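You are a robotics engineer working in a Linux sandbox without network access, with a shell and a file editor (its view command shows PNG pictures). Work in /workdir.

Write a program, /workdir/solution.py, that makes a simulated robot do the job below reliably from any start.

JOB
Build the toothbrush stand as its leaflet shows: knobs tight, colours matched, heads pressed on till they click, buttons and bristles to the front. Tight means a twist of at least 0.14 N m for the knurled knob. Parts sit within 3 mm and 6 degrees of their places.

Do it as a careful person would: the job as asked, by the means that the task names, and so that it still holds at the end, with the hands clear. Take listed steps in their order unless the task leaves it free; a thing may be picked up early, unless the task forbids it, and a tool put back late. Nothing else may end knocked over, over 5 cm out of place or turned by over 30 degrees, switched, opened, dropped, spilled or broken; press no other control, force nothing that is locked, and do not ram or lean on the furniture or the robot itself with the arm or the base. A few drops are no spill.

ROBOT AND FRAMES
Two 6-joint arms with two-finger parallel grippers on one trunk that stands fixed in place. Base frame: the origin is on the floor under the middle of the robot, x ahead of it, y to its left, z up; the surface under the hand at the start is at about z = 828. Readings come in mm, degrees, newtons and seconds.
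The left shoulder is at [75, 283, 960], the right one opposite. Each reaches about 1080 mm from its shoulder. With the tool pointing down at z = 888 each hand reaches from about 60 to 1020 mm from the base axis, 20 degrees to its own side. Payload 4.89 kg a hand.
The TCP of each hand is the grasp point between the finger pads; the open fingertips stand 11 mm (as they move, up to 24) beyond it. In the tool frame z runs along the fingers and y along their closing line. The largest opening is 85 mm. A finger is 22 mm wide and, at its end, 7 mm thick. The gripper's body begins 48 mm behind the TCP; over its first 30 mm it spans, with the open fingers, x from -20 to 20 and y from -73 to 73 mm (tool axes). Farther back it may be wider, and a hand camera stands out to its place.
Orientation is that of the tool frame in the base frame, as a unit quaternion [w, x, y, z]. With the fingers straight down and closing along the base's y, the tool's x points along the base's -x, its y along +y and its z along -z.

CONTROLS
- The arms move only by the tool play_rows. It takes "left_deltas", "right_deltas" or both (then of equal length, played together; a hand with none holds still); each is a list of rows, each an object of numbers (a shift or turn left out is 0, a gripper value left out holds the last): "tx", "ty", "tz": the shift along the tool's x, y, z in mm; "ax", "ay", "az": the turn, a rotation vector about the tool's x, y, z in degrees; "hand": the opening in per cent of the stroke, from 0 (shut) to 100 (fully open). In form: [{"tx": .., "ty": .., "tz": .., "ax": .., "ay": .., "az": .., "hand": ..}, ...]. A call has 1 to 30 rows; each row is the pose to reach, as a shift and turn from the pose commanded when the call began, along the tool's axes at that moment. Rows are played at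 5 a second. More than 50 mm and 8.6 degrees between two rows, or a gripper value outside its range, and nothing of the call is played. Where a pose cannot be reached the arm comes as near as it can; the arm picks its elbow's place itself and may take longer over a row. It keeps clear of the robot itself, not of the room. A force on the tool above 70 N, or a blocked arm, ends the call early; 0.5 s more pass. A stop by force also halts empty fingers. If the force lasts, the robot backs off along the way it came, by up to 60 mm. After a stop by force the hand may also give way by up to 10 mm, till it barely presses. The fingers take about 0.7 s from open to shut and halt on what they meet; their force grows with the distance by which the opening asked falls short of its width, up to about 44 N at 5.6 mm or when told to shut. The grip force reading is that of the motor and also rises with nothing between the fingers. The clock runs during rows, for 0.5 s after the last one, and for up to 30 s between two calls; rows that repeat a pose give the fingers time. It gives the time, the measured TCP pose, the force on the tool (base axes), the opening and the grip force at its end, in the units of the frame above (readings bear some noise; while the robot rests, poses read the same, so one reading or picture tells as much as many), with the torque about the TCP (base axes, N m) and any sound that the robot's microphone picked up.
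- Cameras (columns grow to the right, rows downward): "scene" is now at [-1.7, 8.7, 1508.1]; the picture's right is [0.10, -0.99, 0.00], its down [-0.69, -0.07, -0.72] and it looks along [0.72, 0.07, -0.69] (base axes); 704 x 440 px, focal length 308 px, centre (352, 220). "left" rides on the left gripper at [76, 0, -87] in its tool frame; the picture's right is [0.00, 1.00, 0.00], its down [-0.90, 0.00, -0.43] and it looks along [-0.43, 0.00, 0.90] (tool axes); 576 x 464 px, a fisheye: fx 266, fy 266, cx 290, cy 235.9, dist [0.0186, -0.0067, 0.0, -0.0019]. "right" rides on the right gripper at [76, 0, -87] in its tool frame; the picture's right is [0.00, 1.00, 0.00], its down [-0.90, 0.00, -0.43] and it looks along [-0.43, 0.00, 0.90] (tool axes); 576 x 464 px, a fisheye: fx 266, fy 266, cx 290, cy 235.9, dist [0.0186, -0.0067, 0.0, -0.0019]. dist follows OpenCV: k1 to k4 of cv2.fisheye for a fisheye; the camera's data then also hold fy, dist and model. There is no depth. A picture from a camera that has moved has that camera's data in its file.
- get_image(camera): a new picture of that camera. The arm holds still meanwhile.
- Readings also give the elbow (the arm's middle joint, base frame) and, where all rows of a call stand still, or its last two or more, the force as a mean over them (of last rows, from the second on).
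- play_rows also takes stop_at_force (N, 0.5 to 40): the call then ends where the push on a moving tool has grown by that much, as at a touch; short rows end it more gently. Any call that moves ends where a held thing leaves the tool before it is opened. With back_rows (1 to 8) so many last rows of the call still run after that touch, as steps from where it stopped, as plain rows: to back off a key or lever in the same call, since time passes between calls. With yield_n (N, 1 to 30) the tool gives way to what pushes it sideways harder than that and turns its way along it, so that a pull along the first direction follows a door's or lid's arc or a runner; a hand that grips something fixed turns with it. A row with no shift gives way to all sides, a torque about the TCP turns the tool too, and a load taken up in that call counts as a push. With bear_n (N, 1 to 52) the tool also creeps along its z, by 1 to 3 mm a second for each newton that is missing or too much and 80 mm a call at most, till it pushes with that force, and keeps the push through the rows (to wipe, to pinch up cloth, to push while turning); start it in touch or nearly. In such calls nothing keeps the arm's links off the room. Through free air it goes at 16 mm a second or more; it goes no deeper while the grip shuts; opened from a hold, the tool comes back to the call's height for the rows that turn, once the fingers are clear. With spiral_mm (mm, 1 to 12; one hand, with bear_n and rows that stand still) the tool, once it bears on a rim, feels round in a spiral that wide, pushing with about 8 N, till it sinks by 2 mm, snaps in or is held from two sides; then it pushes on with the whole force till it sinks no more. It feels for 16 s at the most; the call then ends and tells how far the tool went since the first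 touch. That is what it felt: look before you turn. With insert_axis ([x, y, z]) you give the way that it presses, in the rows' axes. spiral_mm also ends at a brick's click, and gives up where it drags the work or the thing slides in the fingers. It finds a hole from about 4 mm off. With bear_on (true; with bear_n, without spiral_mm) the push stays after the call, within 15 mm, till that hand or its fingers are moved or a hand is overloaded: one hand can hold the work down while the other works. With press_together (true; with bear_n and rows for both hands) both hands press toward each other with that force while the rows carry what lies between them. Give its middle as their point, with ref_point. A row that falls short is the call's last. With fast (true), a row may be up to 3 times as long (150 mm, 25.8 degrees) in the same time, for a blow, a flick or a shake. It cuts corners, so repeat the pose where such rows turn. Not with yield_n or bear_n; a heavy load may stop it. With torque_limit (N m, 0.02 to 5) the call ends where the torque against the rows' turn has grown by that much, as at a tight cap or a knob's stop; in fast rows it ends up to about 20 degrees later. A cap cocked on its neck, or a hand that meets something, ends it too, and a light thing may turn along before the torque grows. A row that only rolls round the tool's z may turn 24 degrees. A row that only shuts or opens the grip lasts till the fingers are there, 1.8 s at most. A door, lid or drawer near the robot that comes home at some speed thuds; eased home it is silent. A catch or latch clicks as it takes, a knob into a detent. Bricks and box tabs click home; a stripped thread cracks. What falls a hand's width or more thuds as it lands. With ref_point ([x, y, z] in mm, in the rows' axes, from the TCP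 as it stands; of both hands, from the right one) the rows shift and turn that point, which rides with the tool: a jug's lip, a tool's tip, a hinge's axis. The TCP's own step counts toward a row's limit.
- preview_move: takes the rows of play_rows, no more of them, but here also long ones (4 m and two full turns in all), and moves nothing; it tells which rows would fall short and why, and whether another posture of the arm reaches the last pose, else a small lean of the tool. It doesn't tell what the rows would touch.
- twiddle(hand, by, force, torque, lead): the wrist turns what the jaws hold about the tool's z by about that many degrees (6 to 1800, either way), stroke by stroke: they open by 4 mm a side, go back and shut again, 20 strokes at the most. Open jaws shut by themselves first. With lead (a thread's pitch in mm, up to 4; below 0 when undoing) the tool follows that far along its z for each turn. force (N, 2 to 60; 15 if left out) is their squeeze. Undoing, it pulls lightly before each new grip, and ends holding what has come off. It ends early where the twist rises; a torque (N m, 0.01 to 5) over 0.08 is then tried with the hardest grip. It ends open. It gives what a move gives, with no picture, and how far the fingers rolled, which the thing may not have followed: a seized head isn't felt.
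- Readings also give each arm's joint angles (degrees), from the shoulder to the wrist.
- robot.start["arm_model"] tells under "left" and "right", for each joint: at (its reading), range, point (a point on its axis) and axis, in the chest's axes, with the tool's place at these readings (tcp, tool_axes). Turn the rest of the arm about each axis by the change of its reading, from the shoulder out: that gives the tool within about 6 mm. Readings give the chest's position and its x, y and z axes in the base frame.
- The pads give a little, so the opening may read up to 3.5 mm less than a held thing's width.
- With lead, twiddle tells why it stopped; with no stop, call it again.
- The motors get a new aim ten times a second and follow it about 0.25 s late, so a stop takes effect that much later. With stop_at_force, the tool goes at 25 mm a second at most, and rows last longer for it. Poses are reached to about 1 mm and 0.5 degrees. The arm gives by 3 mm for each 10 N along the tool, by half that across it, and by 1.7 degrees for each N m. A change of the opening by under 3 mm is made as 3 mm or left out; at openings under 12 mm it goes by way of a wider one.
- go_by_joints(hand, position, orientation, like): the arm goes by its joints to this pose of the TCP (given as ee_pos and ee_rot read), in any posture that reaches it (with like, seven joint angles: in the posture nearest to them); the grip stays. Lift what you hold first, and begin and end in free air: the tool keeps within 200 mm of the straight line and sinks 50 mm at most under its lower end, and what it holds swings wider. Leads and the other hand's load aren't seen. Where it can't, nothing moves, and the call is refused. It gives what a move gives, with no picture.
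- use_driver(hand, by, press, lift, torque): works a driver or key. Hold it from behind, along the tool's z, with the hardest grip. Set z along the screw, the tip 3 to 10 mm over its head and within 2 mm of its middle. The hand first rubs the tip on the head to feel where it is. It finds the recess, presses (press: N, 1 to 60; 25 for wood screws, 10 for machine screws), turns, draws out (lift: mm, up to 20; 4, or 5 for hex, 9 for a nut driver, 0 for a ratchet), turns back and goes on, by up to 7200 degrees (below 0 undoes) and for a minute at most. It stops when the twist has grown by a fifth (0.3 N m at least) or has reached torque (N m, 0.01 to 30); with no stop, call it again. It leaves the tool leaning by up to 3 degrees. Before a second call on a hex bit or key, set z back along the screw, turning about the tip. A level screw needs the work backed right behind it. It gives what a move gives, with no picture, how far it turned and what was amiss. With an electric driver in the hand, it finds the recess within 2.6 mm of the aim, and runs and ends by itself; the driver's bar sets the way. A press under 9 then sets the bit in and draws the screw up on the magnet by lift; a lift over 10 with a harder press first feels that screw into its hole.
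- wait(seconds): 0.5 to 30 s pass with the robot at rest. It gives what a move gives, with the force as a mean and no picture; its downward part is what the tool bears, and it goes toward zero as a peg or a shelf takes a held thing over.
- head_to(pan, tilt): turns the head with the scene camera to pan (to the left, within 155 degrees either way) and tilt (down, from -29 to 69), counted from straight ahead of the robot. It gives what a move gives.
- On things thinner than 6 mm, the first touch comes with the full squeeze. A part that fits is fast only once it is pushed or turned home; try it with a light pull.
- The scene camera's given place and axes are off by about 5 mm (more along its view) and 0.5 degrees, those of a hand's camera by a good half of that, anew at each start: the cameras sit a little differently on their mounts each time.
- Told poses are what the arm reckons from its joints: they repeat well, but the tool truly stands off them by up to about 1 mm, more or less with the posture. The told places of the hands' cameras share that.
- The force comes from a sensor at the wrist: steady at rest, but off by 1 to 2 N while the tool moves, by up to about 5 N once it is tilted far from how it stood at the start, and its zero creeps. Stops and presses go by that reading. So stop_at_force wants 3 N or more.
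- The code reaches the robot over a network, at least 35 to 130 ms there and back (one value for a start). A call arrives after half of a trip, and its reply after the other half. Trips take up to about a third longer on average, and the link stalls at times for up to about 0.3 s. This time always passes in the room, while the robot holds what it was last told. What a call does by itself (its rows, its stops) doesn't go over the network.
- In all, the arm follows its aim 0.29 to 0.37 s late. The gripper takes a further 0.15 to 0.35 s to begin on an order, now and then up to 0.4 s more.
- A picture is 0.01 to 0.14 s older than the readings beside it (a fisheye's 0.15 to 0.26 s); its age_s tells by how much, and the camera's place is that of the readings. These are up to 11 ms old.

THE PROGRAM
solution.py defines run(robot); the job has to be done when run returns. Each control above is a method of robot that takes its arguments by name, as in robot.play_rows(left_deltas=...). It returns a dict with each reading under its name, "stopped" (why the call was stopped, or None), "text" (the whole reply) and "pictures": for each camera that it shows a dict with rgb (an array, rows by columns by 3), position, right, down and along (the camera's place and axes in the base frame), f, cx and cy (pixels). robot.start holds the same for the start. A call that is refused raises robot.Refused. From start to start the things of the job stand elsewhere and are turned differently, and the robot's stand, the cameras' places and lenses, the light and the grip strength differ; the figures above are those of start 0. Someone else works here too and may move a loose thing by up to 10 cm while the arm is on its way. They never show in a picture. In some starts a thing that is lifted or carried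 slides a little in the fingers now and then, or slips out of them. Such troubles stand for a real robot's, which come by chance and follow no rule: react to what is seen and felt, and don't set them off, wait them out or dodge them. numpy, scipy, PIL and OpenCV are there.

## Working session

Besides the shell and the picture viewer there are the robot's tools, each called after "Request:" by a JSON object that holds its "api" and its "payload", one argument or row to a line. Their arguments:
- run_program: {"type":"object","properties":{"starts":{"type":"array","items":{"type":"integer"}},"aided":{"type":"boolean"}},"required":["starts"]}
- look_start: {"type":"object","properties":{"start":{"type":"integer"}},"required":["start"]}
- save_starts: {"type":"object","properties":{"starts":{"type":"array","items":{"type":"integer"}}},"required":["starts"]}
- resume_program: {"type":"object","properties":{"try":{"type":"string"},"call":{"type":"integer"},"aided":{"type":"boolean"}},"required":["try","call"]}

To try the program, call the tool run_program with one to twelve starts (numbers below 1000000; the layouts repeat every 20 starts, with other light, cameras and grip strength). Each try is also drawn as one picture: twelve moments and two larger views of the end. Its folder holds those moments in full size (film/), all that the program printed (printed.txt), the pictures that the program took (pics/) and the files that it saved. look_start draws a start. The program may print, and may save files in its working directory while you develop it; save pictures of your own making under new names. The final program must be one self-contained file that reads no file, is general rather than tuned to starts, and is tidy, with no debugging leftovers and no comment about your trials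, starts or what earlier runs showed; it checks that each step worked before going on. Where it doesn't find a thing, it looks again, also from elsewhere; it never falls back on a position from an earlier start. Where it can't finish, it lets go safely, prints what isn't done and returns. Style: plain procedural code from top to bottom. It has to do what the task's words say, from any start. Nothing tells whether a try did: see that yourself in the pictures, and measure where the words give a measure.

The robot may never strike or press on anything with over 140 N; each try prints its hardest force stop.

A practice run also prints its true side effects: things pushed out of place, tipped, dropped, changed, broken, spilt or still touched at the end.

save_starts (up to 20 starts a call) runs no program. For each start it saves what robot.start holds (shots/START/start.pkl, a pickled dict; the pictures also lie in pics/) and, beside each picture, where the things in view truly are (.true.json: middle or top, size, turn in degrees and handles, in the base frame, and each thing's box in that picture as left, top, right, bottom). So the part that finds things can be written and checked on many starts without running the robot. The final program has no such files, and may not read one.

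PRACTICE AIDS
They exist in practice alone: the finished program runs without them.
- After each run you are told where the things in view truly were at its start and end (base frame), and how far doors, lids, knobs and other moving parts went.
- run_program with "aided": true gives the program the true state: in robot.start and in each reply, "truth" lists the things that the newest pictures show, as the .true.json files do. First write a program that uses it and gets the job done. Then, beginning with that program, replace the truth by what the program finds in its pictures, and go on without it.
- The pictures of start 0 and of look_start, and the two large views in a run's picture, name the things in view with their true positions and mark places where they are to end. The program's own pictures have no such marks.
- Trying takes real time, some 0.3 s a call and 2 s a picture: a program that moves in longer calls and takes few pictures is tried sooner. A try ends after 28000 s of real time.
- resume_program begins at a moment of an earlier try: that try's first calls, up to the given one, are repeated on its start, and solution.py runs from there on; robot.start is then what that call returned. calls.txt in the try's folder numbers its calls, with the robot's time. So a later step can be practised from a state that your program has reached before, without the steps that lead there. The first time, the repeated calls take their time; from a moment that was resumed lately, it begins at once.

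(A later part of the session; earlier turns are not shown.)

```bash
cd /workdir; cat src/d_see.py src/e_world.py
```

```text
# ---------------------------------------------------------------- pictures

def make_view(picture):
    axes = np.stack([picture["right"], picture["down"], picture["along"]], 1)
    rgb = picture["rgb"].astype(np.float32) / 255
    view = {"rgb": rgb, "told": (np.array(picture["position"], float), axes),
            "focal": np.array([picture["f"], picture.get("fy", picture["f"])]),
            "centre": np.array([picture["cx"], picture["cy"]]),
            "dist": picture["dist"] if picture.get("model") == "fisheye" else None,
            "free": np.ones(rgb.shape[:2], np.float32)}
    return mounted(view, np.zeros(6))


def mounted(view, error):
    """The view with its camera shifted and turned on its mount by the given error."""
    place, axes = view["told"]
    return dict(view, place=place + axes @ error[:3],
                axes=axes @ Rotation.from_rotvec(error[3:], degrees=True).as_matrix())


def project(view, points):
    local = (np.asarray(points) - view["place"]) @ view["axes"]
    if view["dist"] is None:
        scale = 1 / np.maximum(local[..., 2], 1e-3)
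    else:
        radius = np.hypot(local[..., 0], local[..., 1]) + 1e-9
        angle = np.minimum(np.arctan2(radius, local[..., 2]), 1.6)
        scale = angle * np.polyval(np.r_[view["dist"][::-1], 1], angle ** 2) / radius
    return view["centre"] + view["focal"] * local[..., :2] * scale[..., None]


def sample(view, points, layer="rgb"):
    """What the picture, or its layer of a named colour, shows at a grid (rows by columns by 3) of points."""
    if layer not in view:
        view[layer] = shade(view["rgb"], layer).astype(np.float32)
    pixels = project(view, points).astype(np.float32)
    mode = cv2.INTER_CUBIC if layer == "rgb" else cv2.INTER_LINEAR
    return cv2.remap(view[layer], pixels[..., 0], pixels[..., 1], mode)


def cover(view, centres, radii):
    """Marks the pixels that the given balls hide."""
    ranges = np.linalg.norm(centres - view["place"], axis=1)
    for pixel, radius, distance in zip(project(view, centres), radii, ranges):
        if distance > 1.5 * radius:
            size = view["focal"][0] * np.arcsin(radius / distance)
            cv2.circle(view["free"], (int(pixel[0]), int(pixel[1])), int(size + 1), 0.0, -1)


def hand_view(hand, picture):
    view = mounted(make_view(picture), state["mount"][hand])
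    view["tool"] = place, axes = measured(hand)
    rows, columns = np.indices(view["free"].shape)
    view["free"][np.hypot(columns - view["centre"][0], rows - view["centre"][1]) > 1.06 * view["focal"][0]] = 0
    balls = gripper_shape(opening_of(hand))
    balls = balls[balls[:, 0] < 40]
    cover(view, place + balls[:, :3] @ axes.T, balls[:, 3])
    return view


def look(camera):
    picture = state["robot"].get_image(camera=camera)["pictures"][camera]
    return make_view(picture) if camera == "scene" else hand_view(camera, picture)


def level_grid(centre, half_x, half_y, cell):
    """Points of a level plane; rows run along x and columns along y."""
    x, y = np.meshgrid(np.arange(-half_x, half_x + cell / 2, cell),
                       np.arange(-half_y, half_y + cell / 2, cell), indexing="ij")
    return np.stack([x, y, 0 * x], -1) + centre


def shade(rgb, name):
    """From 0 to 1: how well the pixels fit a named colour."""
    hue, saturation, value = np.moveaxis(cv2.cvtColor(np.clip(rgb, 1e-3, 1).astype(np.float32), cv2.COLOR_RGB2HSV), -1, 0)
    if name == "black":
        return np.clip((0.24 - value) / 0.08, 0, 1)
    if name == "grey":
        return np.clip((0.32 - saturation) / 0.1, 0, 1) * np.clip((value - 0.15) / 0.06, 0, 1)
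    if name == "white":
        return np.clip((0.30 - saturation) / 0.1, 0, 1) * np.clip((value - 0.40) / 0.15, 0, 1)
    middle, tolerance, least = HUES[name]
    return (np.clip((tolerance - np.abs(wrap(hue - middle))) / 4 + 0.5, 0, 1)
            * np.clip((saturation - least) / 0.1 + 0.5, 0, 1) * np.clip((value - 0.06) / 0.05, 0, 1))


def smooth(layer, sigma):
    return cv2.GaussianBlur(layer.astype(np.float32), (0, 0), sigma)


def match(grid, probes, yaws):
    """Finds a pattern on a level grid. A probe is (layer, along, across); returns place, yaw, mean."""
    cell = grid[1, 0, 0] - grid[0, 0, 0]
    pad = int(max(np.hypot(along, across) for _, along, across in probes) / cell) + 2
    padded = {id(layer): np.pad(layer, pad) for layer, _, _ in probes}
    rows, columns = grid.shape[:2]
    best = (None, 0.0, -np.inf)
    for yaw in yaws:
        total = np.zeros((rows, columns), np.float32)
        for layer, along, across in probes:
            i, j = np.round((along * heading(yaw) + across * heading(yaw + 90))[:2] / cell).astype(int) + pad
            total += padded[id(layer)][i:i + rows, j:j + columns]
        if total.max() / len(probes) > best[2]:
            best = (grid.reshape(-1, 3)[total.argmax()].copy(), float(yaw), total.max() / len(probes))
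    return best


# ---------------------------------------------------------------- fitting outlines
# An outline is a list of strands: (points, tangents, outward, colour inside, colour outside or None).

def circle(centre, radius, count, axes=np.eye(3)):
    """Points, tangents and outward directions of a circle about the third of the axes."""
    angles = np.arange(count) * 2 * np.pi / count
    outward = np.outer(np.cos(angles), axes[:, 0]) + np.outer(np.sin(angles), axes[:, 1])
    return centre + radius * outward, np.cross(axes[:, 2], outward), outward


def find_edges(view, strand, reach):
    """Looks across a strand for its edge in the picture.

    Returns the directions searched, how far off the edge lies, where it was found and where
    the strand is in sight at all.
    """
    points, tangents, outward, inside, outside = strand
    normals = unit(np.cross(tangents, points - view["place"]))
    normals *= np.sign((normals * outward).sum(1, keepdims=True) + 1e-9)
    step = np.linalg.norm(points - view["place"], axis=1).mean() / view["focal"][0] / 4
    half = int(reach / step) + 1
    steps = np.arange(-half - 14, half + 15) * step
    grid = points[:, None] + normals[:, None] * steps[None, :, None]
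    rgb = cv2.blur(sample(view, grid), (3, 1))
    within = cv2.blur(shade(rgb, inside).astype(np.float32), (9, 1))
    beyond = 1 - within if outside is None else cv2.blur(shade(rgb, outside).astype(np.float32), (9, 1))
    tried, rows = np.arange(14, 2 * half + 15), np.arange(len(points))[:, None]
    contrast = np.linalg.norm(rgb[:, tried + 5] - rgb[:, tried - 5], axis=2)
    merit = within[:, tried - 7] * beyond[:, tried + 7]
    best = ((merit * np.minimum(contrast, 0.3)) * (1 - 0.3 * np.abs(steps[tried]) / reach)).argmax(1)[:, None]
    near = best + 14 + np.arange(-9, 10)
    change = (rgb[rows, best + 24] - rgb[rows, best + 4])
    slope = ((rgb[rows, near + 1] - rgb[rows, near - 1]) * change).sum(2)
    weight = np.maximum(slope - 0.4 * slope.max(1, keepdims=True), 0) + 1e-9
    in_sight = sample(view, points[None], "free")[0] > 0.5
    found = in_sight & (merit[rows, best][:, 0] > 0.3) & (contrast[rows, best][:, 0] > 0.04)
    return normals, (weight * steps[near]).sum(1) / weight.sum(1), found, in_sight


def fit_outline(views, outline, at, axes, play, reaches, frame=np.eye(3)):
    """Shifts and turns a thing till outline(view, at, axes) lies on the edges in the views.

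    play tells how far it may well shift along, and turn about, the axes of the frame.
    Returns its place, its axes, the share of the outline in sight that fits, and how many points do.
    """
    firmness = 1 / np.maximum(np.r_[play[:3], np.radians(play[3:])], 1e-4) ** 2
    total = np.zeros(6)
    for reach in reaches:
        rows, misses, pixel, sighted = [], [], [], 0
        for view in views:
            for strand in outline(view, at, axes):
                if len(strand[0]):
                    normals, offsets, found, in_sight = find_edges(view, strand, reach)
                    rows.append(np.c_[normals @ frame, np.cross(strand[0] - at, normals) @ frame][found])
                    misses.append(offsets[found])
                    pixel.append(np.linalg.norm(strand[0][found] - view["place"], axis=1) / view["focal"][0])
                    sighted += in_sight.sum()
        if sum(map(len, misses)) < 6:
            return at, axes, 0.0, 0
        rows, misses, pixel = np.concatenate(rows), np.concatenate(misses), np.concatenate(pixel)
        move = np.zeros(6)
        for scale in (1.0, 0.5, 0.3, 0.2, 0.2):
            weight = 1 / (1 + ((misses - rows @ move) / np.maximum(scale * reach, 0.4 * pixel)) ** 2) / pixel ** 2
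            move = np.linalg.solve(rows.T @ (weight[:, None] * rows) + np.diag(firmness),
                                   rows.T @ (weight * misses) - firmness * total)
        total += move
        at, axes = at + frame @ move[:3], Rotation.from_rotvec(frame @ move[3:]).as_matrix() @ axes
    fitting = int((np.abs(misses - rows @ move) < 0.25 + 0.7 * pixel).sum())
    return at, axes, fitting / sighted, fitting


def plate_outline(view, at, axes):
    """The plate's edges: of each wall the upper or the lower one, whichever borders on the background."""
    sides = [((along, side * 24.0, 0), (1, 0, 0), (0, side, 0)) for along in range(-112, 113, 7) for side in (-1, 1)]
    sides += [((side * 120.0, across, 0), (0, 1, 0), (side, 0, 0)) for across in range(-18, 19, 3) for side in (-1, 1)]
    for along in DISCS:
        rim, tangents, outward = circle(np.array([along, 0, 0]), PLATE_HOLE, 24)
        sides += list(zip(rim, tangents, -outward))
    points, tangents, outward = np.moveaxis(np.array(sides, float), 1, 0) @ axes.T
    wall_hidden = ((view["place"] - at - points) * outward).sum(1, keepdims=True) < 0
    return [(at + points + wall_hidden * SIZE["plate"][1] * axes[:, 2], tangents, outward, "bamboo", None)]


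def stand_outline(view, at, axes):
    """The discs on the base, or the plate once it hides them."""
    if parts_of("plate", placed=True):
        return plate_outline(view, at + SIZE["spacer"][1] * axes[:, 2], axes)
    return [circle(at + along * axes[:, 0], DISC_RADIUS, 48, axes) + (colour, "grey")
            for along, colour in zip(DISCS, state["base"]["colours"])]


def limbs(view, at, axes, profile, lowest):
    """The two edges along which a turned shape bends out of sight."""
    profile, axis, sight = np.array(profile, float), axes[:, 2], view["place"] - at
    heights = np.linspace(lowest + 2, profile[-1, 0] - 2, 20)
    radii = np.interp(heights, *profile.T)
    slopes = np.interp(heights + 0.5, *profile.T) - np.interp(heights - 0.5, *profile.T)
    aside = sight - (sight @ axis) * axis
    cosine = (radii - slopes * (heights - sight @ axis)) / (np.linalg.norm(aside) + 1e-6)
    shown = np.tile(np.abs(cosine) < 1, 2)
    heights, radii, slopes, cosine = (np.tile(row, 2)[shown, None] for row in (heights, radii, slopes, cosine))
    sides = np.repeat([-1, 1], 20)[shown, None]
    outward = cosine * unit(aside) + sides * np.sqrt(1 - cosine ** 2) * np.cross(axis, unit(aside))
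    return at + heights * axis + radii * outward, axis + slopes * outward, outward


def arc(view, at, axes, height, radius, near, way=0):
    """The near or the far part of a circle round a turned shape; outward is along its axis if way is given."""
    points, tangents, outward = circle(at + height * axes[:, 2], radius, 36, axes)
    keep = (((view["place"] - points) * outward).sum(1) > 0) == near
    return points[keep], tangents[keep], (0 * outward + way * axes[:, 2] if way else outward)[keep]


def outline_of(part):
    """The function that gives a part's outline as seen in a view."""
    kind, colour = part["kind"], part.get("colour", "teal")
    radius, height = SIZE[kind]

    def outline(view, at, axes):
        seen = view, at, axes
        if kind == "spacer":
            points, tangents, outward = circle(at + height * axes[:, 2], 4.3, 16, axes)
            return [circle(at + height * axes[:, 2], 7.9, 32, axes) + ("grey", None),
                    (points, tangents, -outward, "grey", None)]
        if kind == "knob":
            return [arc(*seen, height, 9.1, False) + ("grey", None)]
        whole = kind != "handle" or part.get("held") or not upright(part)
        strands = [limbs(*seen, PROFILE[kind], 0 if whole else 66) + (colour, None)]
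        if kind == "beaker":
            strands += [arc(*seen, height, radius, False) + (colour, None), arc(*seen, 0, radius, True, -1) + (colour, None)]
        if kind == "head":
            strands.append(arc(*seen, 1.8, 5.8, True, -1) + (colour, None))
        if kind == "handle":
            strands.append(arc(*seen, 128, 9.6, True, 1) + (colour, "grey"))
            if not part.get("topped"):
                strands.append(arc(*seen, 130, 9.2, False) + ("grey", None))
            if whole:
                strands.append(arc(*seen, 8, radius, True, -1) + (colour, "grey"))
        return strands

    return plate_outline if kind == "plate" else outline


# ---------------------------------------------------------------- finding the base

def spot_base(view):
    """Looks for four coloured discs in a row on grey; returns the base or None."""
    grid = level_grid((720, 20, state["table"] + BASE_THICK), 330, 480, 3.0)
    rgb, free = sample(view, grid), sample(view, grid, "free")
    colours = {name: smooth(shade(rgb, name) * free, 2) for name in COLOURS}
    coloured, grey = np.max(list(colours.values()), 0), smooth(shade(rgb, "grey") * free, 1)
    probes = [(coloured, along + dx, dy) for along in DISCS for dx, dy in ((-8, 0), (8, 0), (0, -8), (0, 8))]
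    probes += [(grey, along, across) for along in (-100, -45, 0, 45, 100, 140, 180) for across in (-30, 30)]
    at, yaw, score = match(grid, probes, range(0, 360, 2))
    base = {"at": at, "yaw": wrap(yaw)}
    spots = [np.round((at + along * heading(yaw) - grid[0, 0])[:2] / 3).astype(int) for along in DISCS]
    spots = np.clip(spots, 0, np.array(grey.shape) - 1)
    base["colours"] = [max(COLOURS, key=lambda name: colours[name][i, j]) for i, j in spots]
    return base if score > 0.6 and len(set(base["colours"])) == 4 else None


def fit_mount(hand, views):
    """Finds how the camera sits on its mount, and where the base is, from views of the discs."""
    base, error = state["base"], state["mount"][hand]
    for reaches in ((8, 4, 2), (3, 1.5)):
        seen = []
        for view in views:
            view = mounted(view, error)
            for along, colour in zip(DISCS, base["colours"]):
                centre, _, _, count = fit_outline(
                    [view], lambda view, at, axes: [circle(at, DISC_RADIUS, 48) + (colour, "grey")],
                    on_base(along), np.eye(3), (20, 20, 0, 0, 0, 0), reaches)
                if count > 32:
                    seen.append((view, along, project(view, centre)))
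        if len(seen) < 2.5 * len(views):
            return False

        def misses(q):
            pixels = [project(mounted(view, q[4:]), q[:3] + along * heading(q[3])) - pixel
                      for view, along, pixel in seen]
            return np.r_[np.ravel(pixels), q[4:7] * 0.1, q[7:] * 1.0]

        fit = least_squares(misses, np.r_[base["at"], base["yaw"], error], loss="soft_l1", f_scale=0.3)
        base["at"], base["yaw"], error = fit.x[:3], fit.x[3], fit.x[4:]
    if np.percentile(np.abs(fit.fun), 90) > 0.7:
        return False
    state["mount"][hand] = error
    state["table"] = base["at"][2] - BASE_THICK
    return True


# ---------------------------------------------------------------- what stands where
# A part is a dict: kind, colour, at (the middle of its foot), axes (x along the stand's row, z its
# own axis) and, as the job goes on, held (by which hand), grip, seat and placed.

def parts_of(kind, **having):
    return [part for part in state["parts"]
            if part["kind"] == kind and all(part.get(key, False) == value for key, value in having.items())]


def part_blocks(part):
    radius, height = SIZE[part["kind"]]
    at, axes = part["at"], part["axes"]
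    if part["kind"] == "plate":
        return [block(at + axes[:, 2] * height / 2, (120, radius, height / 2), axes=axes)]
    if part["kind"] == "handle":
        return [post(at, radius, 116, axes), post(at, 11, 130, axes), post(at, 2.5, height, axes)]
    if part["kind"] == "head":
        return [post(at, radius, height, axes), block(at + axes @ (0, -6, 61), (7, 5, 7), axes=axes)]
    return [post(at, radius, height, axes)]


def load_shape(part):
    """Balls that cover a held part, in the tool frame."""
    radius, height = SIZE[part["kind"]]
    if part["kind"] == "plate":
        points, radius = [(x, y, 4) for x in range(-115, 116, 10) for y in (-19, 0, 19)], 5.0
    else:
        points = [(0, 0, z) for z in np.linspace(0.7 * radius, height - radius, int(height / radius) + 1)]
    offset, axes = part["grip"]
    return np.c_[offset + np.array(points) @ axes.T, np.full(len(points), radius)]


def base_block():
    return block(on_base(36, -BASE_THICK / 2), (162, 45, BASE_THICK / 2), state["base"]["yaw"])


def floor_under(points):
    """The height of the counter, tray floor or base under the points."""
    flat = np.reshape(points, (-1, 3)) * (1, 1, 0) + UP * (state["table"] + 1)
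    floor = np.full(len(flat), state["table"])
    supports = [(block(tray["at"], TRAY_HALF + (50,), tray["yaw"]), TRAY_FLOOR) for tray in state["trays"].values()]
    for support, height in supports + [(base_block(), BASE_THICK)]:
        floor[distances(flat, support[None])[0] < 0] = state["table"] + height
    return floor.reshape(np.shape(points)[:-1])


def obstacles(without=()):
    """What the hands keep clear of: all that is known, and the room behind and beside the trays."""
    table = state["table"]
    blocks = [block((900, 0, table - 200), (520, 1500, 200))]
    if "base" in state:
        blocks += [base_block(), post(on_base(RING), 32, 5)] + [post(on_base(along), 3, ROD_HEIGHT) for along in RODS]
    for part in state["parts"]:
        if "at" in part and not part.get("held") and not any(part is other for other in without):
            blocks += part_blocks(part)
    for hand, tray in state["trays"].items():
        axes = yaw_axes(tray["yaw"])
        for centre, half in (((-128, 0), (2, 100, TRAY_RIM)), ((128, 0), (2, 100, TRAY_RIM)),
                             ((0, -98), (130, 2, TRAY_RIM)), ((0, 98), (130, 2, TRAY_RIM)),
                             ((0, 0), TRAY_HALF + (TRAY_FLOOR,)), ((0, 265), (300, 100, 215))):
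            blocks.append(block(tray["at"] + axes[:, :2] @ centre, half, axes=axes))
        if "room" in tray:  # the leaflet leans back beside this tray
            leaning = axes @ Rotation.from_euler("x", 90 - LEAFLET_LEAN, degrees=True).as_matrix()
            middle = tray["at"] + axes @ (-200 - tray["room"], -130, 0) + leaning @ (0, 148, -90)
            blocks.append(block(middle, (200, 148, 90), axes=leaning))
    return np.array(blocks)


def park(hand):
    travel(hand, make_pose((380, 400 if hand == "left" else -400, state["table"] + 320), 0))


def use(hand):
    """Gets the other hand out of the way."""
    if state["working"] != hand:
        park("right" if hand == "left" else "left")
        state["working"] = hand


def viewpoint(hand, point, distance, yaw, tilt=0.0):
    """A free pose within reach whose tool points at the point from about that far away."""
    pose = make_pose(point, yaw, tilt)
    pose[:3] -= distance * tool_axes(pose)[:, 2]
    blocks = obstacles()
    balls = np.r_[gripper_shape(STROKE), carried(hand)]
    for height in range(0, 260, 15):
        tried = within_reach(hand, raised(pose, height), 25)
        if clearance(hand, tried, balls, blocks)[1] > 22:
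            break
    return tried


def look_around(hand, point, looks):
    """Views of a point; each look is a yaw (inwards for either hand), a tilt and a distance."""
    use(hand)
    views = []
    for yaw, tilt, distance in looks:
        pose = viewpoint(hand, point, distance, yaw if hand == "left" else -yaw, tilt)
        travel(hand, pose, None if len(carried(hand)) else STROKE)
        views.append(look(hand))
    return views
```

```bash
cd /workdir; cat src/f_find.py src/g_survey.py
```

```text
# ---------------------------------------------------------------- finding the parts

def blend(views, grid, name):
    """How well the named colour fits at the grid's points, averaged over the views that see them."""
    total, seen = 0.03, 0.1
    for view in views:
        free = sample(view, grid, "free")
        total, seen = total + sample(view, grid, name) * free, seen + free
    return smooth(total / seen, 1)


def floor_grid(centre, spread, cell):
    grid = level_grid(centre, spread, spread, cell)
    grid[..., 2] = floor_under(grid)
    return grid


def peaks(grid, score, apart, least):
    """The best few places on a grid, some way apart."""
    score, found = score.copy(), []
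    while len(found) < 4 and score.max() > least:
        found.append((grid.reshape(-1, 3)[score.argmax()].copy(), score.max()))
        score[np.linalg.norm((grid - found[-1][0])[..., :2], axis=2) < apart] = -1
    return found


def spot_tray(views, near, colour):
    """A tray of the given colour."""
    grid = level_grid(np.r_[near[:2], state["table"] + TRAY_RIM - 4], 270, 300, 3.0)
    inside = blend(views, grid, colour)
    outside = 1 - inside
    rim = [(sign * TRAY_HALF[0], across, sign, 0) for sign in (-1, 1) for across in (-80, -50, -20, 10, 30)]
    rim += [(along, -TRAY_HALF[1], 0, -1) for along in range(-105, 106, 30)]
    probes = [(layer, along + out * x, across + out * y)
              for along, across, x, y in rim for layer, out in ((inside, -7), (outside, 6))]
    at, yaw, score = match(grid, probes, range(-120, -59, 2))
    return {"at": np.r_[at[:2], state["table"]], "yaw": yaw} if score > 0.7 else None


def room_beside(views, tray):
    """How far from the tray's middle the bare counter reaches on the leaflet's side."""
    grid = level_grid(np.array([-200.0, 0, 0]), 54, 70, 2.0)[::-1]
    bare = blend(views, tray["at"] + grid @ yaw_axes(tray["yaw"]).T, "wood").mean(1)
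    return -grid[np.argmax(np.r_[bare[:-1] < 0.7, True]), 0, 0] - 8


def spot_plate(views, near, spread):
    """Where the plate may be if it lies level, its foot as high as the given point."""
    grid = level_grid(near + UP * SIZE["plate"][1], spread + 130, spread + 130, 2.5)
    wood = blend(views, grid, "bamboo")
    other = 1 - wood
    probes = [(wood, along, across) for along in (-115, -92, -45, 0, 45, 92, 115) for across in (-19, 19)]
    probes += [(other, along, across) for along in (-92, -30, 30, 92) for across in (-31, 31)]
    probes += [(other, along, across) for along in (-127, 127) + DISCS for across in (-4, 4)]
    at, yaw, score = match(grid, probes, range(-180, 0, 3))
    return [(at - UP * SIZE["plate"][1], yaw_axes(yaw))] if score > 0.6 else []


def body_likeness(views, part, feet, axis):
    """How well a handle, head or beaker with its foot at each of the points fits the views."""
    profile = np.array(PROFILE[part["kind"]])
    colour = part.get("colour", "teal")
    heights = {"handle": (35, 55, 108, 122), "head": (4, 14, 26), "beaker": (8, 42, 78)}[part["kind"]]
    total, seen = 0.0, 0.3
    for view in views:
        for height in heights:
            centres = feet + height * axis
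            aside = unit(np.cross(axis, centres - view["place"]))
            inner, outer = 0.5 * np.interp(height, *profile.T) * aside, (SIZE[part["kind"]][0] + 5) * aside
            fit = sum(sample(view, centres + side * inner, colour) - 0.7 * sample(view, centres + side * outer, colour)
                      for side in (-1, 1)) / 2
            free = sample(view, centres, "free")
            total, seen = total + fit * free, seen + free
    return smooth(total / seen, 1)


def top_likeness(views, kind, feet):
    """How well the bright top of a spacer, knob or beaker with its foot at each of the points fits the views."""
    cell = feet[1, 0, 0] - feet[0, 0, 0]
    inner, outer = {"spacer": (3.9, 7.8), "knob": (-1, 9.7), "beaker": (23.5, 28.0)}[kind]
    radii = np.linalg.norm(level_grid(np.zeros(3), round(outer + 3), round(outer + 3), cell), axis=2)
    pattern = (np.clip(outer - radii + 0.5, 0, 1) * np.clip(radii - inner + 0.5, 0, 1)).astype(np.float32)
    pattern -= pattern.mean()
    tops, total, seen = feet + UP * SIZE[kind][1], 0.01, 0.04
    for view in views:
        free, rgb = sample(view, tops, "free"), sample(view, tops)
        bright = rgb[..., 1] * sample(view, tops, "teal") if kind == "beaker" else rgb.min(2)
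        total, seen = total + np.sqrt(np.clip(bright, 0, 0.75)) * free, seen + free
    picture = np.pad((total / seen).astype(np.float32), len(pattern) // 2, mode="edge")
    contrast = cv2.matchTemplate(picture, pattern, cv2.TM_CCORR) / (pattern ** 2).sum()
    return cv2.matchTemplate(picture, pattern, cv2.TM_CCOEFF_NORMED) * np.clip(contrast / 0.12, 0, 1)


def crowded(part, at, axes):
    """Whether the part, put there, would stand inside another."""
    others = [block for other in state["parts"] if other is not part and "at" in other and not other.get("held")
              for block in part_blocks(other)]
    points = at + np.outer((0.25, 0.5, 0.75), axes[:, 2]) * SIZE[part["kind"]][1]
    return bool(others) and distances(points, np.array(others)).min() < 2


def find_upright(views, part, near, spread):
    """Looks for the part standing near a point; notes where it is and returns whether it was found."""
    kind = part["kind"]
    if kind == "plate":
        guesses, play = spot_plate(views, near, spread), (8, 8, 5, 0.3, 0.3, 5)
    else:
        slim = kind in ("handle", "head")
        feet = floor_grid(near, spread + SIZE[kind][0] + 4, 2.0 if slim else 1.0)
        likeness = body_likeness(views, part, feet, UP) if slim else top_likeness(views, kind, feet)
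        axes = yaw_axes(yaw_of(part) if "axes" in part else -90.0)
        guesses = [(foot, axes) for foot, _ in peaks(feet, likeness, SIZE[kind][0] + 5, 0.25 if kind in PROFILE else 0.4)]
        play = (8, 8, 0, 0, 0, 0)
    for at, axes in guesses:
        if not crowded(part, at, axes):
            trial = dict(part, axes=axes)
            at, axes, share, _ = fit_outline(views, outline_of(trial), at, axes, play,
                                             (8, 4, 2) if kind in PROFILE or kind == "plate" else (3, 1.5))
            if share > 0.4:
                part.update(at=at, axes=axes)
                return True
    return False


# ---------------------------------------------------------------- surveying

CALIBRATION_LOOKS = ((0, 0, 170), (0, -28, 140), (70, 0, 115), (100, 22, 120),
                     (0, 12, 115), (-70, 25, 120), (-120, 0, 115), (-40, -15, 125))
TRAY_LOOKS = {"left": ((0, 0, 150), (70, 0, 150), (-20, -20, 170)),
              "right": ((0, -20, 190), (40, -30, 170), (-40, -30, 170))}
SEARCH_LOOKS = ((0, -15, 200), (65, 0, 180), (-50, -20, 180))


def find_base():
    """Finds the base roughly, with the head's camera or else with a hand's."""
    base = spot_base(make_view(state["robot"].start["pictures"]["scene"]))
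    for hand, sideways in (("right", 0), ("left", 0), ("right", -200), ("left", 200)):
        if base is None:
            base = spot_base(look_around(hand, (720, sideways, state["table"]), ((0, 0, 330),))[0])
    if base is None:
        raise Trouble("the base was not found")
    state["base"] = base


def calibrate(hand):
    """Looks at the discs from many sides to find the camera's true place on the hand."""
    for _ in range(2):
        views = look_around(hand, on_base(0), CALIBRATION_LOOKS[:1])
        state["base"] = spot_base(views[0]) or state["base"]
        if fit_mount(hand, views + look_around(hand, on_base(0), CALIBRATION_LOOKS[1:])):
            return
    raise Trouble("the base could not be measured")


def survey_tray(hand, colour, parts):
    """Finds the tray on the hand's side of the base, and the parts in it."""
    side, views, tray = 1 if hand == "left" else -1, [], None
    for aside, ahead in ((280, 0), (340, -90), (220, 90)):
        if tray is None:
            point = on_base(36) + (ahead, side * aside, 0)
            views += look_around(hand, point, ((0, -10, 270),))
            tray = spot_tray(views, point, colour)
    if tray is None:
        raise Trouble("the %s tray was not found" % hand)
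    state["trays"][hand] = tray
    if hand == "left":
        tray["room"] = room_beside(views, tray)
    views = look_around(hand, tray["at"] + UP * (10 if hand == "left" else 60), TRAY_LOOKS[hand])
    for part in parts:
        near = tray["at"] + UP * (TRAY_RIM if part["kind"] == "plate" else 0)
        part["lost"] = not find_upright(views, part, near, 140)
        if part["lost"]:
            part["last seen"] = near


def face_by_row(parts):
    """Handles and heads that stand in a row in their tray face across that row."""
    standing = [part for part in parts if "at" in part]
    tray = yaw_axes(state["trays"]["right"]["yaw"])
    slopes = []
    for first, second in itertools.combinations(standing, 2):
        along, across, _ = (first["at"] - second["at"]) @ tray
        if first["kind"] == second["kind"] and abs(across) < 0.1 * abs(along):
            slopes.append(np.degrees(np.arctan(across / along)))
    for part in standing:
        part["axes"] = tray @ yaw_axes(np.median(slopes) if slopes else 0.0)


def survey():
    brushes = [{"kind": kind, "colour": colour} for kind in ("handle", "head") for colour in COLOURS]
    others = [{"kind": kind} for kind in ("plate", "beaker", "spacer", "spacer", "knob", "knob")]
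    state["parts"] = brushes + others
    find_base()
    calibrate("right")
    survey_tray("right", "grey", brushes)
    face_by_row(brushes)
    calibrate("left")
    survey_tray("left", "black", others)
    for part in state["parts"]:
        if part["lost"]:
            search(part)


def nearer_hand(point):
    spare = {hand: arm_shape(hand, make_pose(np.r_[point[:2], state["table"] + 200], 0))[0] for hand in state["mount"]}
    return state["working"] if spare[state["working"]] > 20 else max(spare, key=spare.get)


def search(part):
    """Looks for a part where it was last seen, then all over the work area."""
    last = part.pop("at", part.get("last seen"))
    part["last seen"] = last
    middle = on_base(36)
    sweep = [middle + (ahead, aside, 0) for ahead in (-70, 130) for aside in (-460, -230, 0, 230, 420)]
    for point in [last] + sorted(sweep, key=lambda point: np.linalg.norm(point - last)):
        point = np.r_[point[:2], state["table"] + TRAY_RIM]
        views = look_around(nearer_hand(point), point + UP * 20, SEARCH_LOOKS)
        if find_upright(views, part, point, 140):
            part["lost"] = False
            return
    raise Trouble("the %s was not found" % name_of(part))


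def follow_stand(views, reaches=(6, 3, 1.5)):
    """Measures anew where the stand is; returns whether the views showed it."""
    base = state["base"]
    before = base["at"], yaw_axes(base["yaw"])
    at, axes, _, count = fit_outline(views, stand_outline, *before, (8, 8, 0, 0, 0, 3), reaches)
    if count < 45:
        return False
    base["at"], base["yaw"] = at, bearing(axes[:, 0])
    for part in state["parts"]:
        if part.get("placed"):
            part["at"] = at + axes @ before[1].T @ (part["at"] - before[0])
            part["axes"] = axes @ before[1].T @ part["axes"]
    return True
```

```bash
cd /workdir; cat src/h_plan.py src/j_main.py
```

```text
# ---------------------------------------------------------------- choosing a grip
# A grip is the foot and the axes of a part in the tool frame. A target is the point where the
# foot is to end, how far above it the way down begins, and the yaws allowed (None: any).

def wide(part):
    """The opening with which the fingers pass the part."""
    return GRASP[part["kind"]][2] + (14 if part["kind"] in ("handle", "head") else 18)


def grasps(part):
    """The poses from which the part could be taken, each with how awkward it is."""
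    kind, at, axes = part["kind"], part["at"], part["axes"]
    height, depth, width = GRASP[kind]
    if kind == "plate":
        options = [(along, bearing(way * axes[:, 0]), tilt - np.degrees(np.arcsin(way * axes[2, 0])))
                   for along in (0, -45, 45, -70, 70) for way in (-1, 1) for tilt in (0, -10, 10)]
    else:
        turns = (90, 270) if kind == "head" else range(0, 360, 15)
        options = [(0, yaw_of(part) + turn, tilt) for turn in turns for tilt in (0, -10, 10, -20, 20, -30, 30, -38)]
    floor, beyond = floor_under(at), fingertip(width) - depth
    for along, yaw, tilt in options:
        point = at + axes @ (along, 0, height)
        corner = beyond * np.cos(np.radians(tilt)) + 11 * abs(np.sin(np.radians(tilt)))
        point[2] = max(point[2], floor + 3 + corner)
        for yaw in wrap(yaw) + np.array([-360, 0, 360]):
            if abs(yaw) < 200:
                pose = make_pose(point, yaw, tilt)
                pose[:3] -= depth * tool_axes(pose)[:, 2]
                yield pose, abs(along) / 40 + abs(tilt) / 15 + (tilt / 30) ** 2 + (yaw / 100) ** 2


def grip_at(part, place, axes):
    return axes.T @ (part["at"] - place), axes.T @ part["axes"]


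def pose_for(grip, foot, yaw):
    """The pose with that yaw in which the gripped part stands upright with its foot at the point."""
    offset, axes = grip
    pose = make_pose(foot, yaw, np.degrees(np.arctan2(axes[0, 2], -axes[2, 2])))
    pose[:3] -= tool_axes(pose) @ offset
    return pose


def tool_yaws(grip, yaws):
    """The tool's yaws that give the gripped part one of the yaws allowed."""
    if yaws is None:
        return np.arange(-180.0, 181.0, 15.0)
    own = bearing(tool_axes(pose_for(grip, np.zeros(3), 0)) @ grip[1][:, 0])
    options = np.add.outer(wrap(np.array(yaws) - own), (-360, 0, 360)).ravel()
    return options[np.abs(options) < 200]


def rating(hand, pose, rise, opening, blocks):
    """What it costs in reach and room to come down on a pose; infinite if it can't be done."""
    spare = min(arm_shape(hand, pose)[0], arm_shape(hand, raised(pose, rise))[0])
    balls = gripper_shape(opening)
    if spare < 2 or clearance(hand, pose, balls, blocks)[1] < 1.5:
        return np.inf
    gap = min(clearance(hand, raised(pose, height), balls, blocks)[1] for height in (12, 40))
    return np.inf if gap < 3 else max(0, 25 - spare) / 15 + max(0, 14 - gap) / 3


def clear_height(part, pose):
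    """How far above a grasp the fingertips are clear of the part's top."""
    radius, height = SIZE[part["kind"]]
    top = part["at"][2] + max(height * part["axes"][2, 2], radius)
    return max(30.0, top + 42 - pose[2])


def best_placing(hand, part, grip, targets, blocks, start_yaw, limit=np.inf):
    """The cheapest way to bring a gripped part to one of the targets: cost, target, tool yaw."""
    best = (limit, None, None)
    for number, (foot, rise, yaws) in enumerate(targets):
        options = [(0.15 * number + (yaw / 100) ** 2 + abs(yaw - start_yaw) / 200, yaw) for yaw in tool_yaws(grip, yaws)]
        for cost, yaw in sorted(options):
            if cost < best[0]:
                cost += rating(hand, pose_for(grip, foot, yaw), rise + 12, wide(part), blocks)
                best = min(best, (cost, targets[number], yaw), key=lambda option: option[0])
    return best


def choose_grip(part, targets):
    """The best hand, grasp pose, target and yaw at the target; None if there is no way."""
    blocks = obstacles([part])
    options = [(cost + 0.8 * (hand != state["working"]), hand, pose)
               for pose, cost in grasps(part) for hand in state["mount"]]
    best, plan, hopeless = np.inf, None, set()
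    for cost, hand, pose in sorted(options, key=lambda option: option[0]):
        if cost >= best:
            break
        if (hand, pose[4]) in hopeless:
            continue
        cost += rating(hand, pose, clear_height(part, pose), wide(part), blocks)
        if cost < best:
            grip = grip_at(part, pose[:3], tool_axes(pose))
            more, target, yaw = best_placing(hand, part, grip, targets, blocks, pose[3], best - cost)
            if target is not None:
                best, plan = cost + more, (hand, pose, target, yaw)
            elif plan is None and part["kind"] in ("spacer", "knob", "beaker") and upright(part):
                hopeless.add((hand, pose[4]))
    return plan


def seat_target(part):
    """The part's place on the stand."""
    kind, yaw = part["kind"], state["base"]["yaw"]
    height, entry = SEAT[kind]
    return on_base(part["along"], height), entry, {"plate": (yaw, yaw + 180), "handle": (yaw,), "head": (yaw,)}.get(kind)


def resting_targets(part):
    """Free places on the counter in front of the base, where either hand can take a part up again."""
    left, right = (state["trays"][hand]["at"] for hand in ("left", "right"))
    blocks = obstacles([part])[1:]
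    spots = np.array([left + share * (right - left) + (ahead, 0, 0)
                      for share in np.arange(0.25, 0.76, 0.05) for ahead in (-110, -85, -60, -30, 0, 30)])
    room = distances(spots + UP * 10, blocks).min(0) - SIZE[part["kind"]][0]
    merit = np.minimum(room, 50) - 0.1 * np.abs(spots[:, 1])
    return [(spots[number], 15.0, None) for number in np.argsort(-merit)[:6] if room[number] > 15]


# ---------------------------------------------------------------- the job

def begin(robot):
    state.clear()
    start, hands = robot.start, ("left", "right")
    state.update(robot=robot, reply=start, shapes={}, parts=[], trays={}, table=828.0, working=None,
                 mount={hand: np.zeros(6) for hand in hands},
                 shoulder={hand: np.add(start["chest position"], start["arm_model"][hand]["point"][0]) for hand in hands})


def build():
    survey()
    rods = sorted(RODS, key=lambda along: -on_base(along)[1])
    for along, spacer in zip(rods, sorted(parts_of("spacer"), key=lambda part: -part["at"][1])):
        install(spacer, along)
    install(parts_of("plate")[0], 0.0)
    for along, knob in zip(rods, sorted(parts_of("knob"), key=lambda part: -part["at"][0])):
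        install(knob, along)
    discs = sorted(zip(DISCS, state["base"]["colours"]), key=lambda disc: -on_base(disc[0])[1])
    for kind in ("handle", "head"):
        for along, colour in discs:
            install(parts_of(kind, colour=colour)[0], along)
    install(parts_of("beaker")[0], RING)


def run(robot):
    begin(robot)
    try:
        build()
        park(state["working"])
    except (Trouble, robot.Refused) as trouble:
        print("Not done:", trouble)
```

```bash
cd /workdir; cat src/i_handle.py; cat src/dev.txt
```

```text
# ---------------------------------------------------------------- taking and placing

NUDGES = ((0, 0), (0, 0), (1.3, 0), (-1.3, 0), (0, 1.3), (0, -1.3), (2.6, 0), (-2.6, 0),
          (1.5, 1.5), (-1.5, -1.5), (1.5, -1.5), (-1.5, 1.5))


def holds(hand, part):
    return abs(opening_of(hand) - GRASP[part["kind"]][2]) < 5


def in_hand(part):
    """Notes and returns where the held part's foot now is."""
    place, axes = measured(part["held"])
    part["at"], part["axes"] = place + axes @ part["grip"][0], axes @ part["grip"][1]
    return part["at"]


def take(hand, part, pose):
    """Looks at the part once more, grips and lifts it. Returns False if it has moved too far for that pose."""
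    use(hand)
    height, before = clear_height(part, pose), part["at"]
    travel(hand, raised(pose, height), wide(part))
    if not find_upright([look(hand)], part, before, 25):
        raise Trouble("the %s is not where it was" % name_of(part))
    if np.linalg.norm(part["at"] - before) > 6:
        return False
    pose = pose + np.r_[part["at"] - before, 0, 0]
    glide(hand, [raised(pose, height - 14), pose], step=14, stop_at_force=10)
    set_opening(hand, 0)
    if not holds(hand, part):
        raise Trouble("the fingers missed the %s" % name_of(part))
    offset, axes = grip_at(part, *measured(hand))
    part.update(held=hand, placed=False, grip=(offset * (1, 0, 1), axes))
    glide(hand, [raised(pose, 35)], step=15)
    return True


def measure_grip(view, part):
    """Measures how the part sits in the fingers; returns whether the view showed it."""
    hand, kind = part["held"], part["kind"]
    in_hand(part)
    play = {"plate": (4, 3, 2, 0.5, 4, 2), "handle": (3, 1.5, 0.5, 0.5, 1.5, 0),
            "head": (3, 1.5, 0.5, 0.5, 0.5, 0), "beaker": (3, 1.5, 2, 0.5, 2, 0)}.get(kind, (3, 1, 0, 0, 0, 0))
    at, axes, share, _ = fit_outline([view], outline_of(part), part["at"], part["axes"], play,
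                                     (5, 2.5, 1.5), yaw_axes(pose_of(hand)[3]))
    if share < 0.25:
        return False
    part.update(at=at, axes=axes)
    part["grip"] = grip_at(part, *measured(hand))
    return True


def poise(part, foot, yaw, yaws):
    """Brings the held part upright, its foot to the point, turned to whichever yaw allowed is nearest."""
    hand = part["held"]
    if yaws is not None:
        yaw = min(tool_yaws(part["grip"], yaws), key=lambda option: abs(option - yaw), default=yaw)
    pose = pose_for(part["grip"], foot, yaw)
    glide(hand, [pose], step=20)
    for _ in range(3 if part["kind"] == "plate" else 2):
        miss = foot - in_hand(part)
        twist = yaw - pose_of(hand)[3] if part["kind"] == "plate" else 0.0
        if np.hypot(miss[0], miss[1]) + 1.85 * abs(twist) < (0.85 if part["kind"] == "plate" else 0.7):
            break
        glide(hand, [pose_of(hand) + np.r_[miss, twist, 0]])


def feel_down(part, level, force):
    """Lowers the held part till it touches; returns how far above the level its foot then is."""
    hand = part["held"]
    shift(hand, UP * (level - in_hand(part)[2]), stop_at_force=force)
    if not holds(hand, part):
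        raise Trouble("the %s slipped out" % name_of(part))
    return in_hand(part)[2] - level


def aim(part):
    """Looks at the stand and at the held part; returns the part's place on the stand."""
    view = look(part["held"])
    if not follow_stand([view]):
        raise Trouble("the stand is not where it was")
    measure_grip(view, part)
    foot, entry, yaws = seat_target(part)
    if part["kind"] == "head":
        handle = parts_of("handle", colour=part["colour"])[0]
        check_seated([view], handle)
        foot = handle["at"] + handle["axes"][:, 2] * SEAT["head"][0]
    return foot, entry, yaws


def insert(part, yaw):
    """Carries the held part to the stand and lowers it into its place, feeling for the way in."""
    hand, kind = part["held"], part["kind"]
    foot, entry, yaws = seat_target(part)
    hover = pose_for(part["grip"], foot + UP * (entry + 12), yaw)
    if kind == "plate":
        aside = heading(yaw + 90)
        hover[:3] -= 70 * aside * np.sign(aside[0])
    travel(hand, hover)
    for attempt, nudge in enumerate(NUDGES):
        if attempt == 0 or (attempt == 1 and kind != "plate"):
            foot, entry, yaws = aim(part)
            if kind == "plate":
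                glide(hand, [pose_for(part["grip"], foot + UP * (entry + 12), yaw)])
        poise(part, foot + UP * (entry + 3) + yaw_axes(yaw)[:, :2] @ nudge, yaw, yaws)
        if kind == "plate" and not plate_starts(part, foot[2] + entry):
            short = entry
        else:
            short = feel_down(part, foot[2] - 3, 4) - 3
        if 2 < short < entry - 7:
            shift(hand, 0.3 * force_on(hand) * (1, 1, 0))
            short = feel_down(part, foot[2] - 3, 9) - 3
        if short < max(2.5, min(entry - 7, 5)):
            return
        glide(hand, [raised(pose_of(hand), entry + 4 - short)], step=20)
    raise Trouble("the %s does not go into its place" % name_of(part))


def plate_starts(part, level):
    """Lowers the plate a little way onto the rods; returns whether both have entered."""
    hand, lean = part["held"], part["grip"][1][:, 2]
    short = feel_down(part, level - 6, 3)
    measure_grip(look(hand), part)
    return short < 2.5 and np.degrees(np.linalg.norm(part["grip"][1][:, 2] - lean)) < 1.2


def let_go(part):
    """Opens the fingers and lifts them clear of the part."""
    hand = part["held"]
    in_hand(part)
    part["held"] = False
    set_opening(hand, wide(part))
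    pose = pose_of(hand)
    glide(hand, [within_reach(hand, raised(pose, clear_height(part, pose)), 0)], step=25)


def set_down(part, foot, yaw):
    """Stands the held part on the counter."""
    travel(part["held"], pose_for(part["grip"], foot + UP * 22, yaw))
    feel_down(part, foot[2] - 12, 4)
    let_go(part)
    part["at"][2] = foot[2]
    part["axes"] = yaw_axes(yaw_of(part))


def check_seated(views, part):
    """Measures a part on the stand; raises Trouble unless it sits in its place."""
    kind = part["kind"]
    play = (4, 4, 4, 2, 2, 2) if kind == "plate" else (0.4, 0.4, 4, 1, 1, 0) if kind == "handle" else (1.5, 1.5, 3, 0.3, 0.3, 0)
    foot = seat_target(part)[0] - UP * HEAD_TRAVEL * (kind == "head")
    at, axes, share, _ = fit_outline(views, outline_of(part), foot, yaw_axes(yaw_of(part)), play, (6, 3, 1.5))
    if share < 0.3 or abs(at[2] - foot[2]) > 4 or np.linalg.norm((at - foot)[:2]) > 4 or axes[2, 2] < 0.998:
        raise Trouble("the %s does not sit in its place" % name_of(part))
    part.update(at=np.r_[at[:2], foot[2]], axes=axes)


def press_head(part):
    """Presses the held head, which rests on its shaft, down till it clicks."""
    hand, clicked = part["held"], False
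    for push in (HEAD_TRAVEL + 8, 7, 6, 5, 5, 4, 4):
        shift(hand, -UP * push, step=6)
        clicked = "snap" in state["reply"]["text"] or "click" in state["reply"]["text"]
        if clicked or force_on(hand)[2] > 50:
            break
    shift(hand, UP * 0.5 * max(force_on(hand)[2], 0), step=8)
    if not clicked:
        raise Trouble("the %s did not click" % name_of(part))


def roll(hand, by, **options):
    count = int(np.ceil(abs(by) / 24))
    return play(hand, [make_row((0, 0, 0), (0, 0, by * k / count)) for k in range(1, count + 1)], **options)


def tighten(knob):
    """Spins the knob down its rod with long, light strokes, then twists it tight."""
    blocks, point = obstacles([knob]), on_base(knob["along"], SEAT["knob"][0] + 28)
    balls, sweeps = gripper_shape(32), {}
    for hand in state["mount"]:
        yaws = [yaw for yaw in range(-230, 231, 5)
                if min(np.subtract(clearance(hand, make_pose(point, yaw), balls, blocks), (3, 4))) > 0]
        sweeps[hand] = max(np.split(yaws, np.flatnonzero(np.diff(yaws) > 5) + 1), key=len)
    hand = max(sweeps, key=lambda hand: len(sweeps[hand]) + 20 * (hand == state["working"]))
    if len(sweeps[hand]) < 30:
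        raise Trouble("there is no room to turn the knob")
    middle = (sweeps[hand][0] + sweeps[hand][-1]) / 2
    sweep = min(312.0, np.ptp(sweeps[hand]) - 10)
    if knob.get("held") == hand and abs(pose_of(hand)[4]) < 3:
        knob["held"] = False
        set_opening(hand, 32)
    else:
        if knob.get("held"):
            let_go(knob)
        use(hand)
        travel(hand, within_reach(hand, make_pose(point + UP * 35, 0), 0), 32)
        follow_stand([look(hand)])
        point = on_base(knob["along"], SEAT["knob"][0] + 28)
        glide(hand, [make_pose(point + UP * 22, 0), make_pose(point, 0)], step=12, stop_at_force=10)
    turned = 0.0
    while turned + sweep < 5.3 * 360:
        roll(hand, pose_of(hand)[3] - middle - sweep / 2)
        glide(hand, [make_pose(point - UP * turned / 360, middle + sweep / 2)])
        set_opening(hand, 20)
        stopped = roll(hand, sweep, torque_limit=0.1)["stopped"]
        turned += middle + sweep / 2 - pose_of(hand)[3]
        set_opening(hand, 32)
        if stopped:
            break
    roll(hand, pose_of(hand)[3] - middle)
    glide(hand, [make_pose(point - UP * turned / 360, middle)])
    reply = call("twiddle", hand=hand, by=900, lead=1.0, torque=0.2)
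    knob["at"] = on_base(knob["along"], SEAT["plate"][0] + SIZE["plate"][1])
    glide(hand, [within_reach(hand, raised(pose_of(hand), 40), 0)], step=25)


def recover(part):
    """Frees the hand after a mishap; the part has then to be looked for."""
    hand = state["working"]
    if part.get("held") and holds(hand, part):
        glide(hand, [within_reach(hand, raised(pose_of(hand), 25), 0)], step=12)
        _, target, yaw = best_placing(hand, part, part["grip"], resting_targets(part), obstacles(), pose_of(hand)[3])
        if target is not None:
            set_down(part, target[0], yaw)
            return
    if part.get("held"):
        in_hand(part)
    part.update(held=False, placed=False, lost=True)
    set_opening(hand, wide(part))
    glide(hand, [within_reach(hand, raised(pose_of(hand), 70), 0)], step=25)


def install(part, along):
    """Brings a part to its place on the stand and makes it fast; tries again after a mishap."""
    part["along"], kind = along, part["kind"]
    for _ in range(8):
        if part["lost"]:
            search(part)
        try:
            direct = choose_grip(part, [seat_target(part)]) if upright(part) else None
            plan = direct or choose_grip(part, resting_targets(part))
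            if plan is None:
                break
            hand, pose, target, yaw = plan
            if not take(hand, part, pose):
                continue
            if not direct:
                set_down(part, target[0], yaw)
                continue
            insert(part, yaw)
            in_hand(part)
            part["placed"] = True
            if kind == "knob":
                tighten(part)
                return
            if kind == "head":
                press_head(part)
                parts_of("handle", colour=part["colour"])[0]["topped"] = True
            let_go(part)
            if kind != "spacer":
                check_seated([look(hand)], part)
            return
        except Trouble as trouble:
            print("Trying again:", trouble)
            recover(part)
    raise Trouble("the %s could not be put in its place" % name_of(part))


import pickle,inspect,time as _time
OUT=open('out.txt','w'); KEPT=[]; FITS=[]
def say(*a): print(f"{state['reply']['time']:6.1f}",*a,file=OUT); OUT.flush()
def r1(x,n=1): return np.round(np.asarray(x,float),n).tolist()
def dump(): pickle.dump(dict(views=KEPT,truth=state['robot'].start.get('truth'),mount=state['mount'],trays=state['trays'],table=state['table']),open('data.pkl','wb'))
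def look(camera):
    r=state["robot"].get_image(camera=camera); picture=r["pictures"][camera]; state['LT']=r.get('truth')
    v=make_view(picture) if camera == "scene" else hand_view(camera, picture)
    k={a:b for a,b in v.items() if a not in('rgb','free')}
    k.update(png=cv2.imencode('.png',picture['rgb'],[cv2.IMWRITE_PNG_COMPRESSION,1])[1],free=np.packbits(v['free']>0),truth=r.get('truth'),hand=camera,time=state['reply']['time'],
             tag='/'.join(f.function for f in inspect.stack(0)[1:3]),part=state.get('DEVPART'),parts=pickle.loads(pickle.dumps(state['parts'])),base=dict(state.get('base',{})))
    KEPT.append(k); return v
def true_of(part):
    c=[t for t in (state.get('LT') or []) if part['kind'] in t['name'] and part.get('colour','') in t['name'] and 'tray' not in t['name']]
    if not c or 'at' not in part: return ''
    mid=part['at']+part['axes'][:,2]*SIZE[part['kind']][1]/2
    t=min(c,key=lambda t:np.linalg.norm(t['centre']-mid))
    return f"err {r1(mid-t['centre'])} yaw {wrap(yaw_of(part)-t['yaw']):.1f} lean {np.degrees(np.arccos(min(1,part['axes'][2,2]))):.1f}/{t['tilt']}"
def fits():
    s=' '.join(f'{a:.2f}({b})' for a,b in FITS); FITS.clear(); return s
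def hook(name,after):
    f=globals()[name]
    def g(*a,**k):
        try: r=f(*a,**k)
        except Trouble as e: say('  !',name,e,fits()); raise
        after(r,*a,**k); return r
    globals()[name]=g
def status(h): return f"{r1(pose_of(h))} F={r1(force_on(h))} op={opening_of(h):.1f}"
def _call(r,name,**k):
    extra=[l for l in r['text'].split('\n') if l and not any(l.startswith(p) for p in('time','left_','right_','chest','head ','truth','left joints allow','right joints allow'))]
    extra=[l for l in extra if 'changed by as much as was asked' not in l]
    if extra: say('    >',name,extra)
    if name=='twiddle': say('    twiddled',status(k['hand']),r[k['hand']+'_ft_torque'])
hook('call',_call)
hook('fit_outline',lambda r,*a,**k:FITS.append((r[2],r[3])))
hook('fit_mount',lambda r,h,v:(FITS.clear(),say('mount',h,r,r1(state['mount'][h],2),r1(state['base']['at']),round(state['base']['yaw'],2))))
hook('spot_tray',lambda r,*a:say('tray',r and (r1(r['at']),r['yaw'])))
hook('find_upright',lambda r,v,p,*a:say(' find',name_of(p),r,r1(p.get('at',0)),true_of(p),fits(),f'v{len(KEPT)-1}'))
hook('measure_grip',lambda r,v,p:say(' grip',r,r1(p['grip'][0]),true_of(p),fits(),f'v{len(KEPT)-1}'))
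hook('follow_stand',lambda r,*a:say(' stand',r,r1(state['base']['at']),round(state['base']['yaw'],2),fits()))
hook('check_seated',lambda r,v,p:say(' seated',name_of(p),r1(p['at']-seat_target(p)[0]),true_of(p),fits(),f'v{len(KEPT)-1}'))
hook('choose_grip',lambda r,p,t:say(' plan',r and (r[0],r1(r[1],0),round(r[3]),r1(r[2][0],0))))
hook('poise',lambda r,p,f,*a:say(' poise miss',r1(f-in_hand(p)),status(p['held'])))
hook('feel_down',lambda r,p,l,f:say(' down',f,'N left',round(r,1),status(p['held'])))
hook('take',lambda r,h,p,q:say(' took',r,status(h)))
hook('roll',lambda r,h,by,**k:k and say('  roll',round(by),status(h),r[h+'_ft_torque']))
hook('press_head',lambda r,p:say(' pressed',status(p['held'])))
hook('travel',lambda r,*a,**k:None)
_install=install
def install(part,along):
    state['DEVPART']=[p is part for p in state['parts']].index(True); say('INSTALL',name_of(part),along,f'cpu {_time.process_time():.0f}'); _install(part,along)
_recover=recover
def recover(part): say('RECOVER',status(state['working'])); _recover(part)
_run=run
def run(robot):
    try: _run(robot); say('END')
    finally: dump()
```

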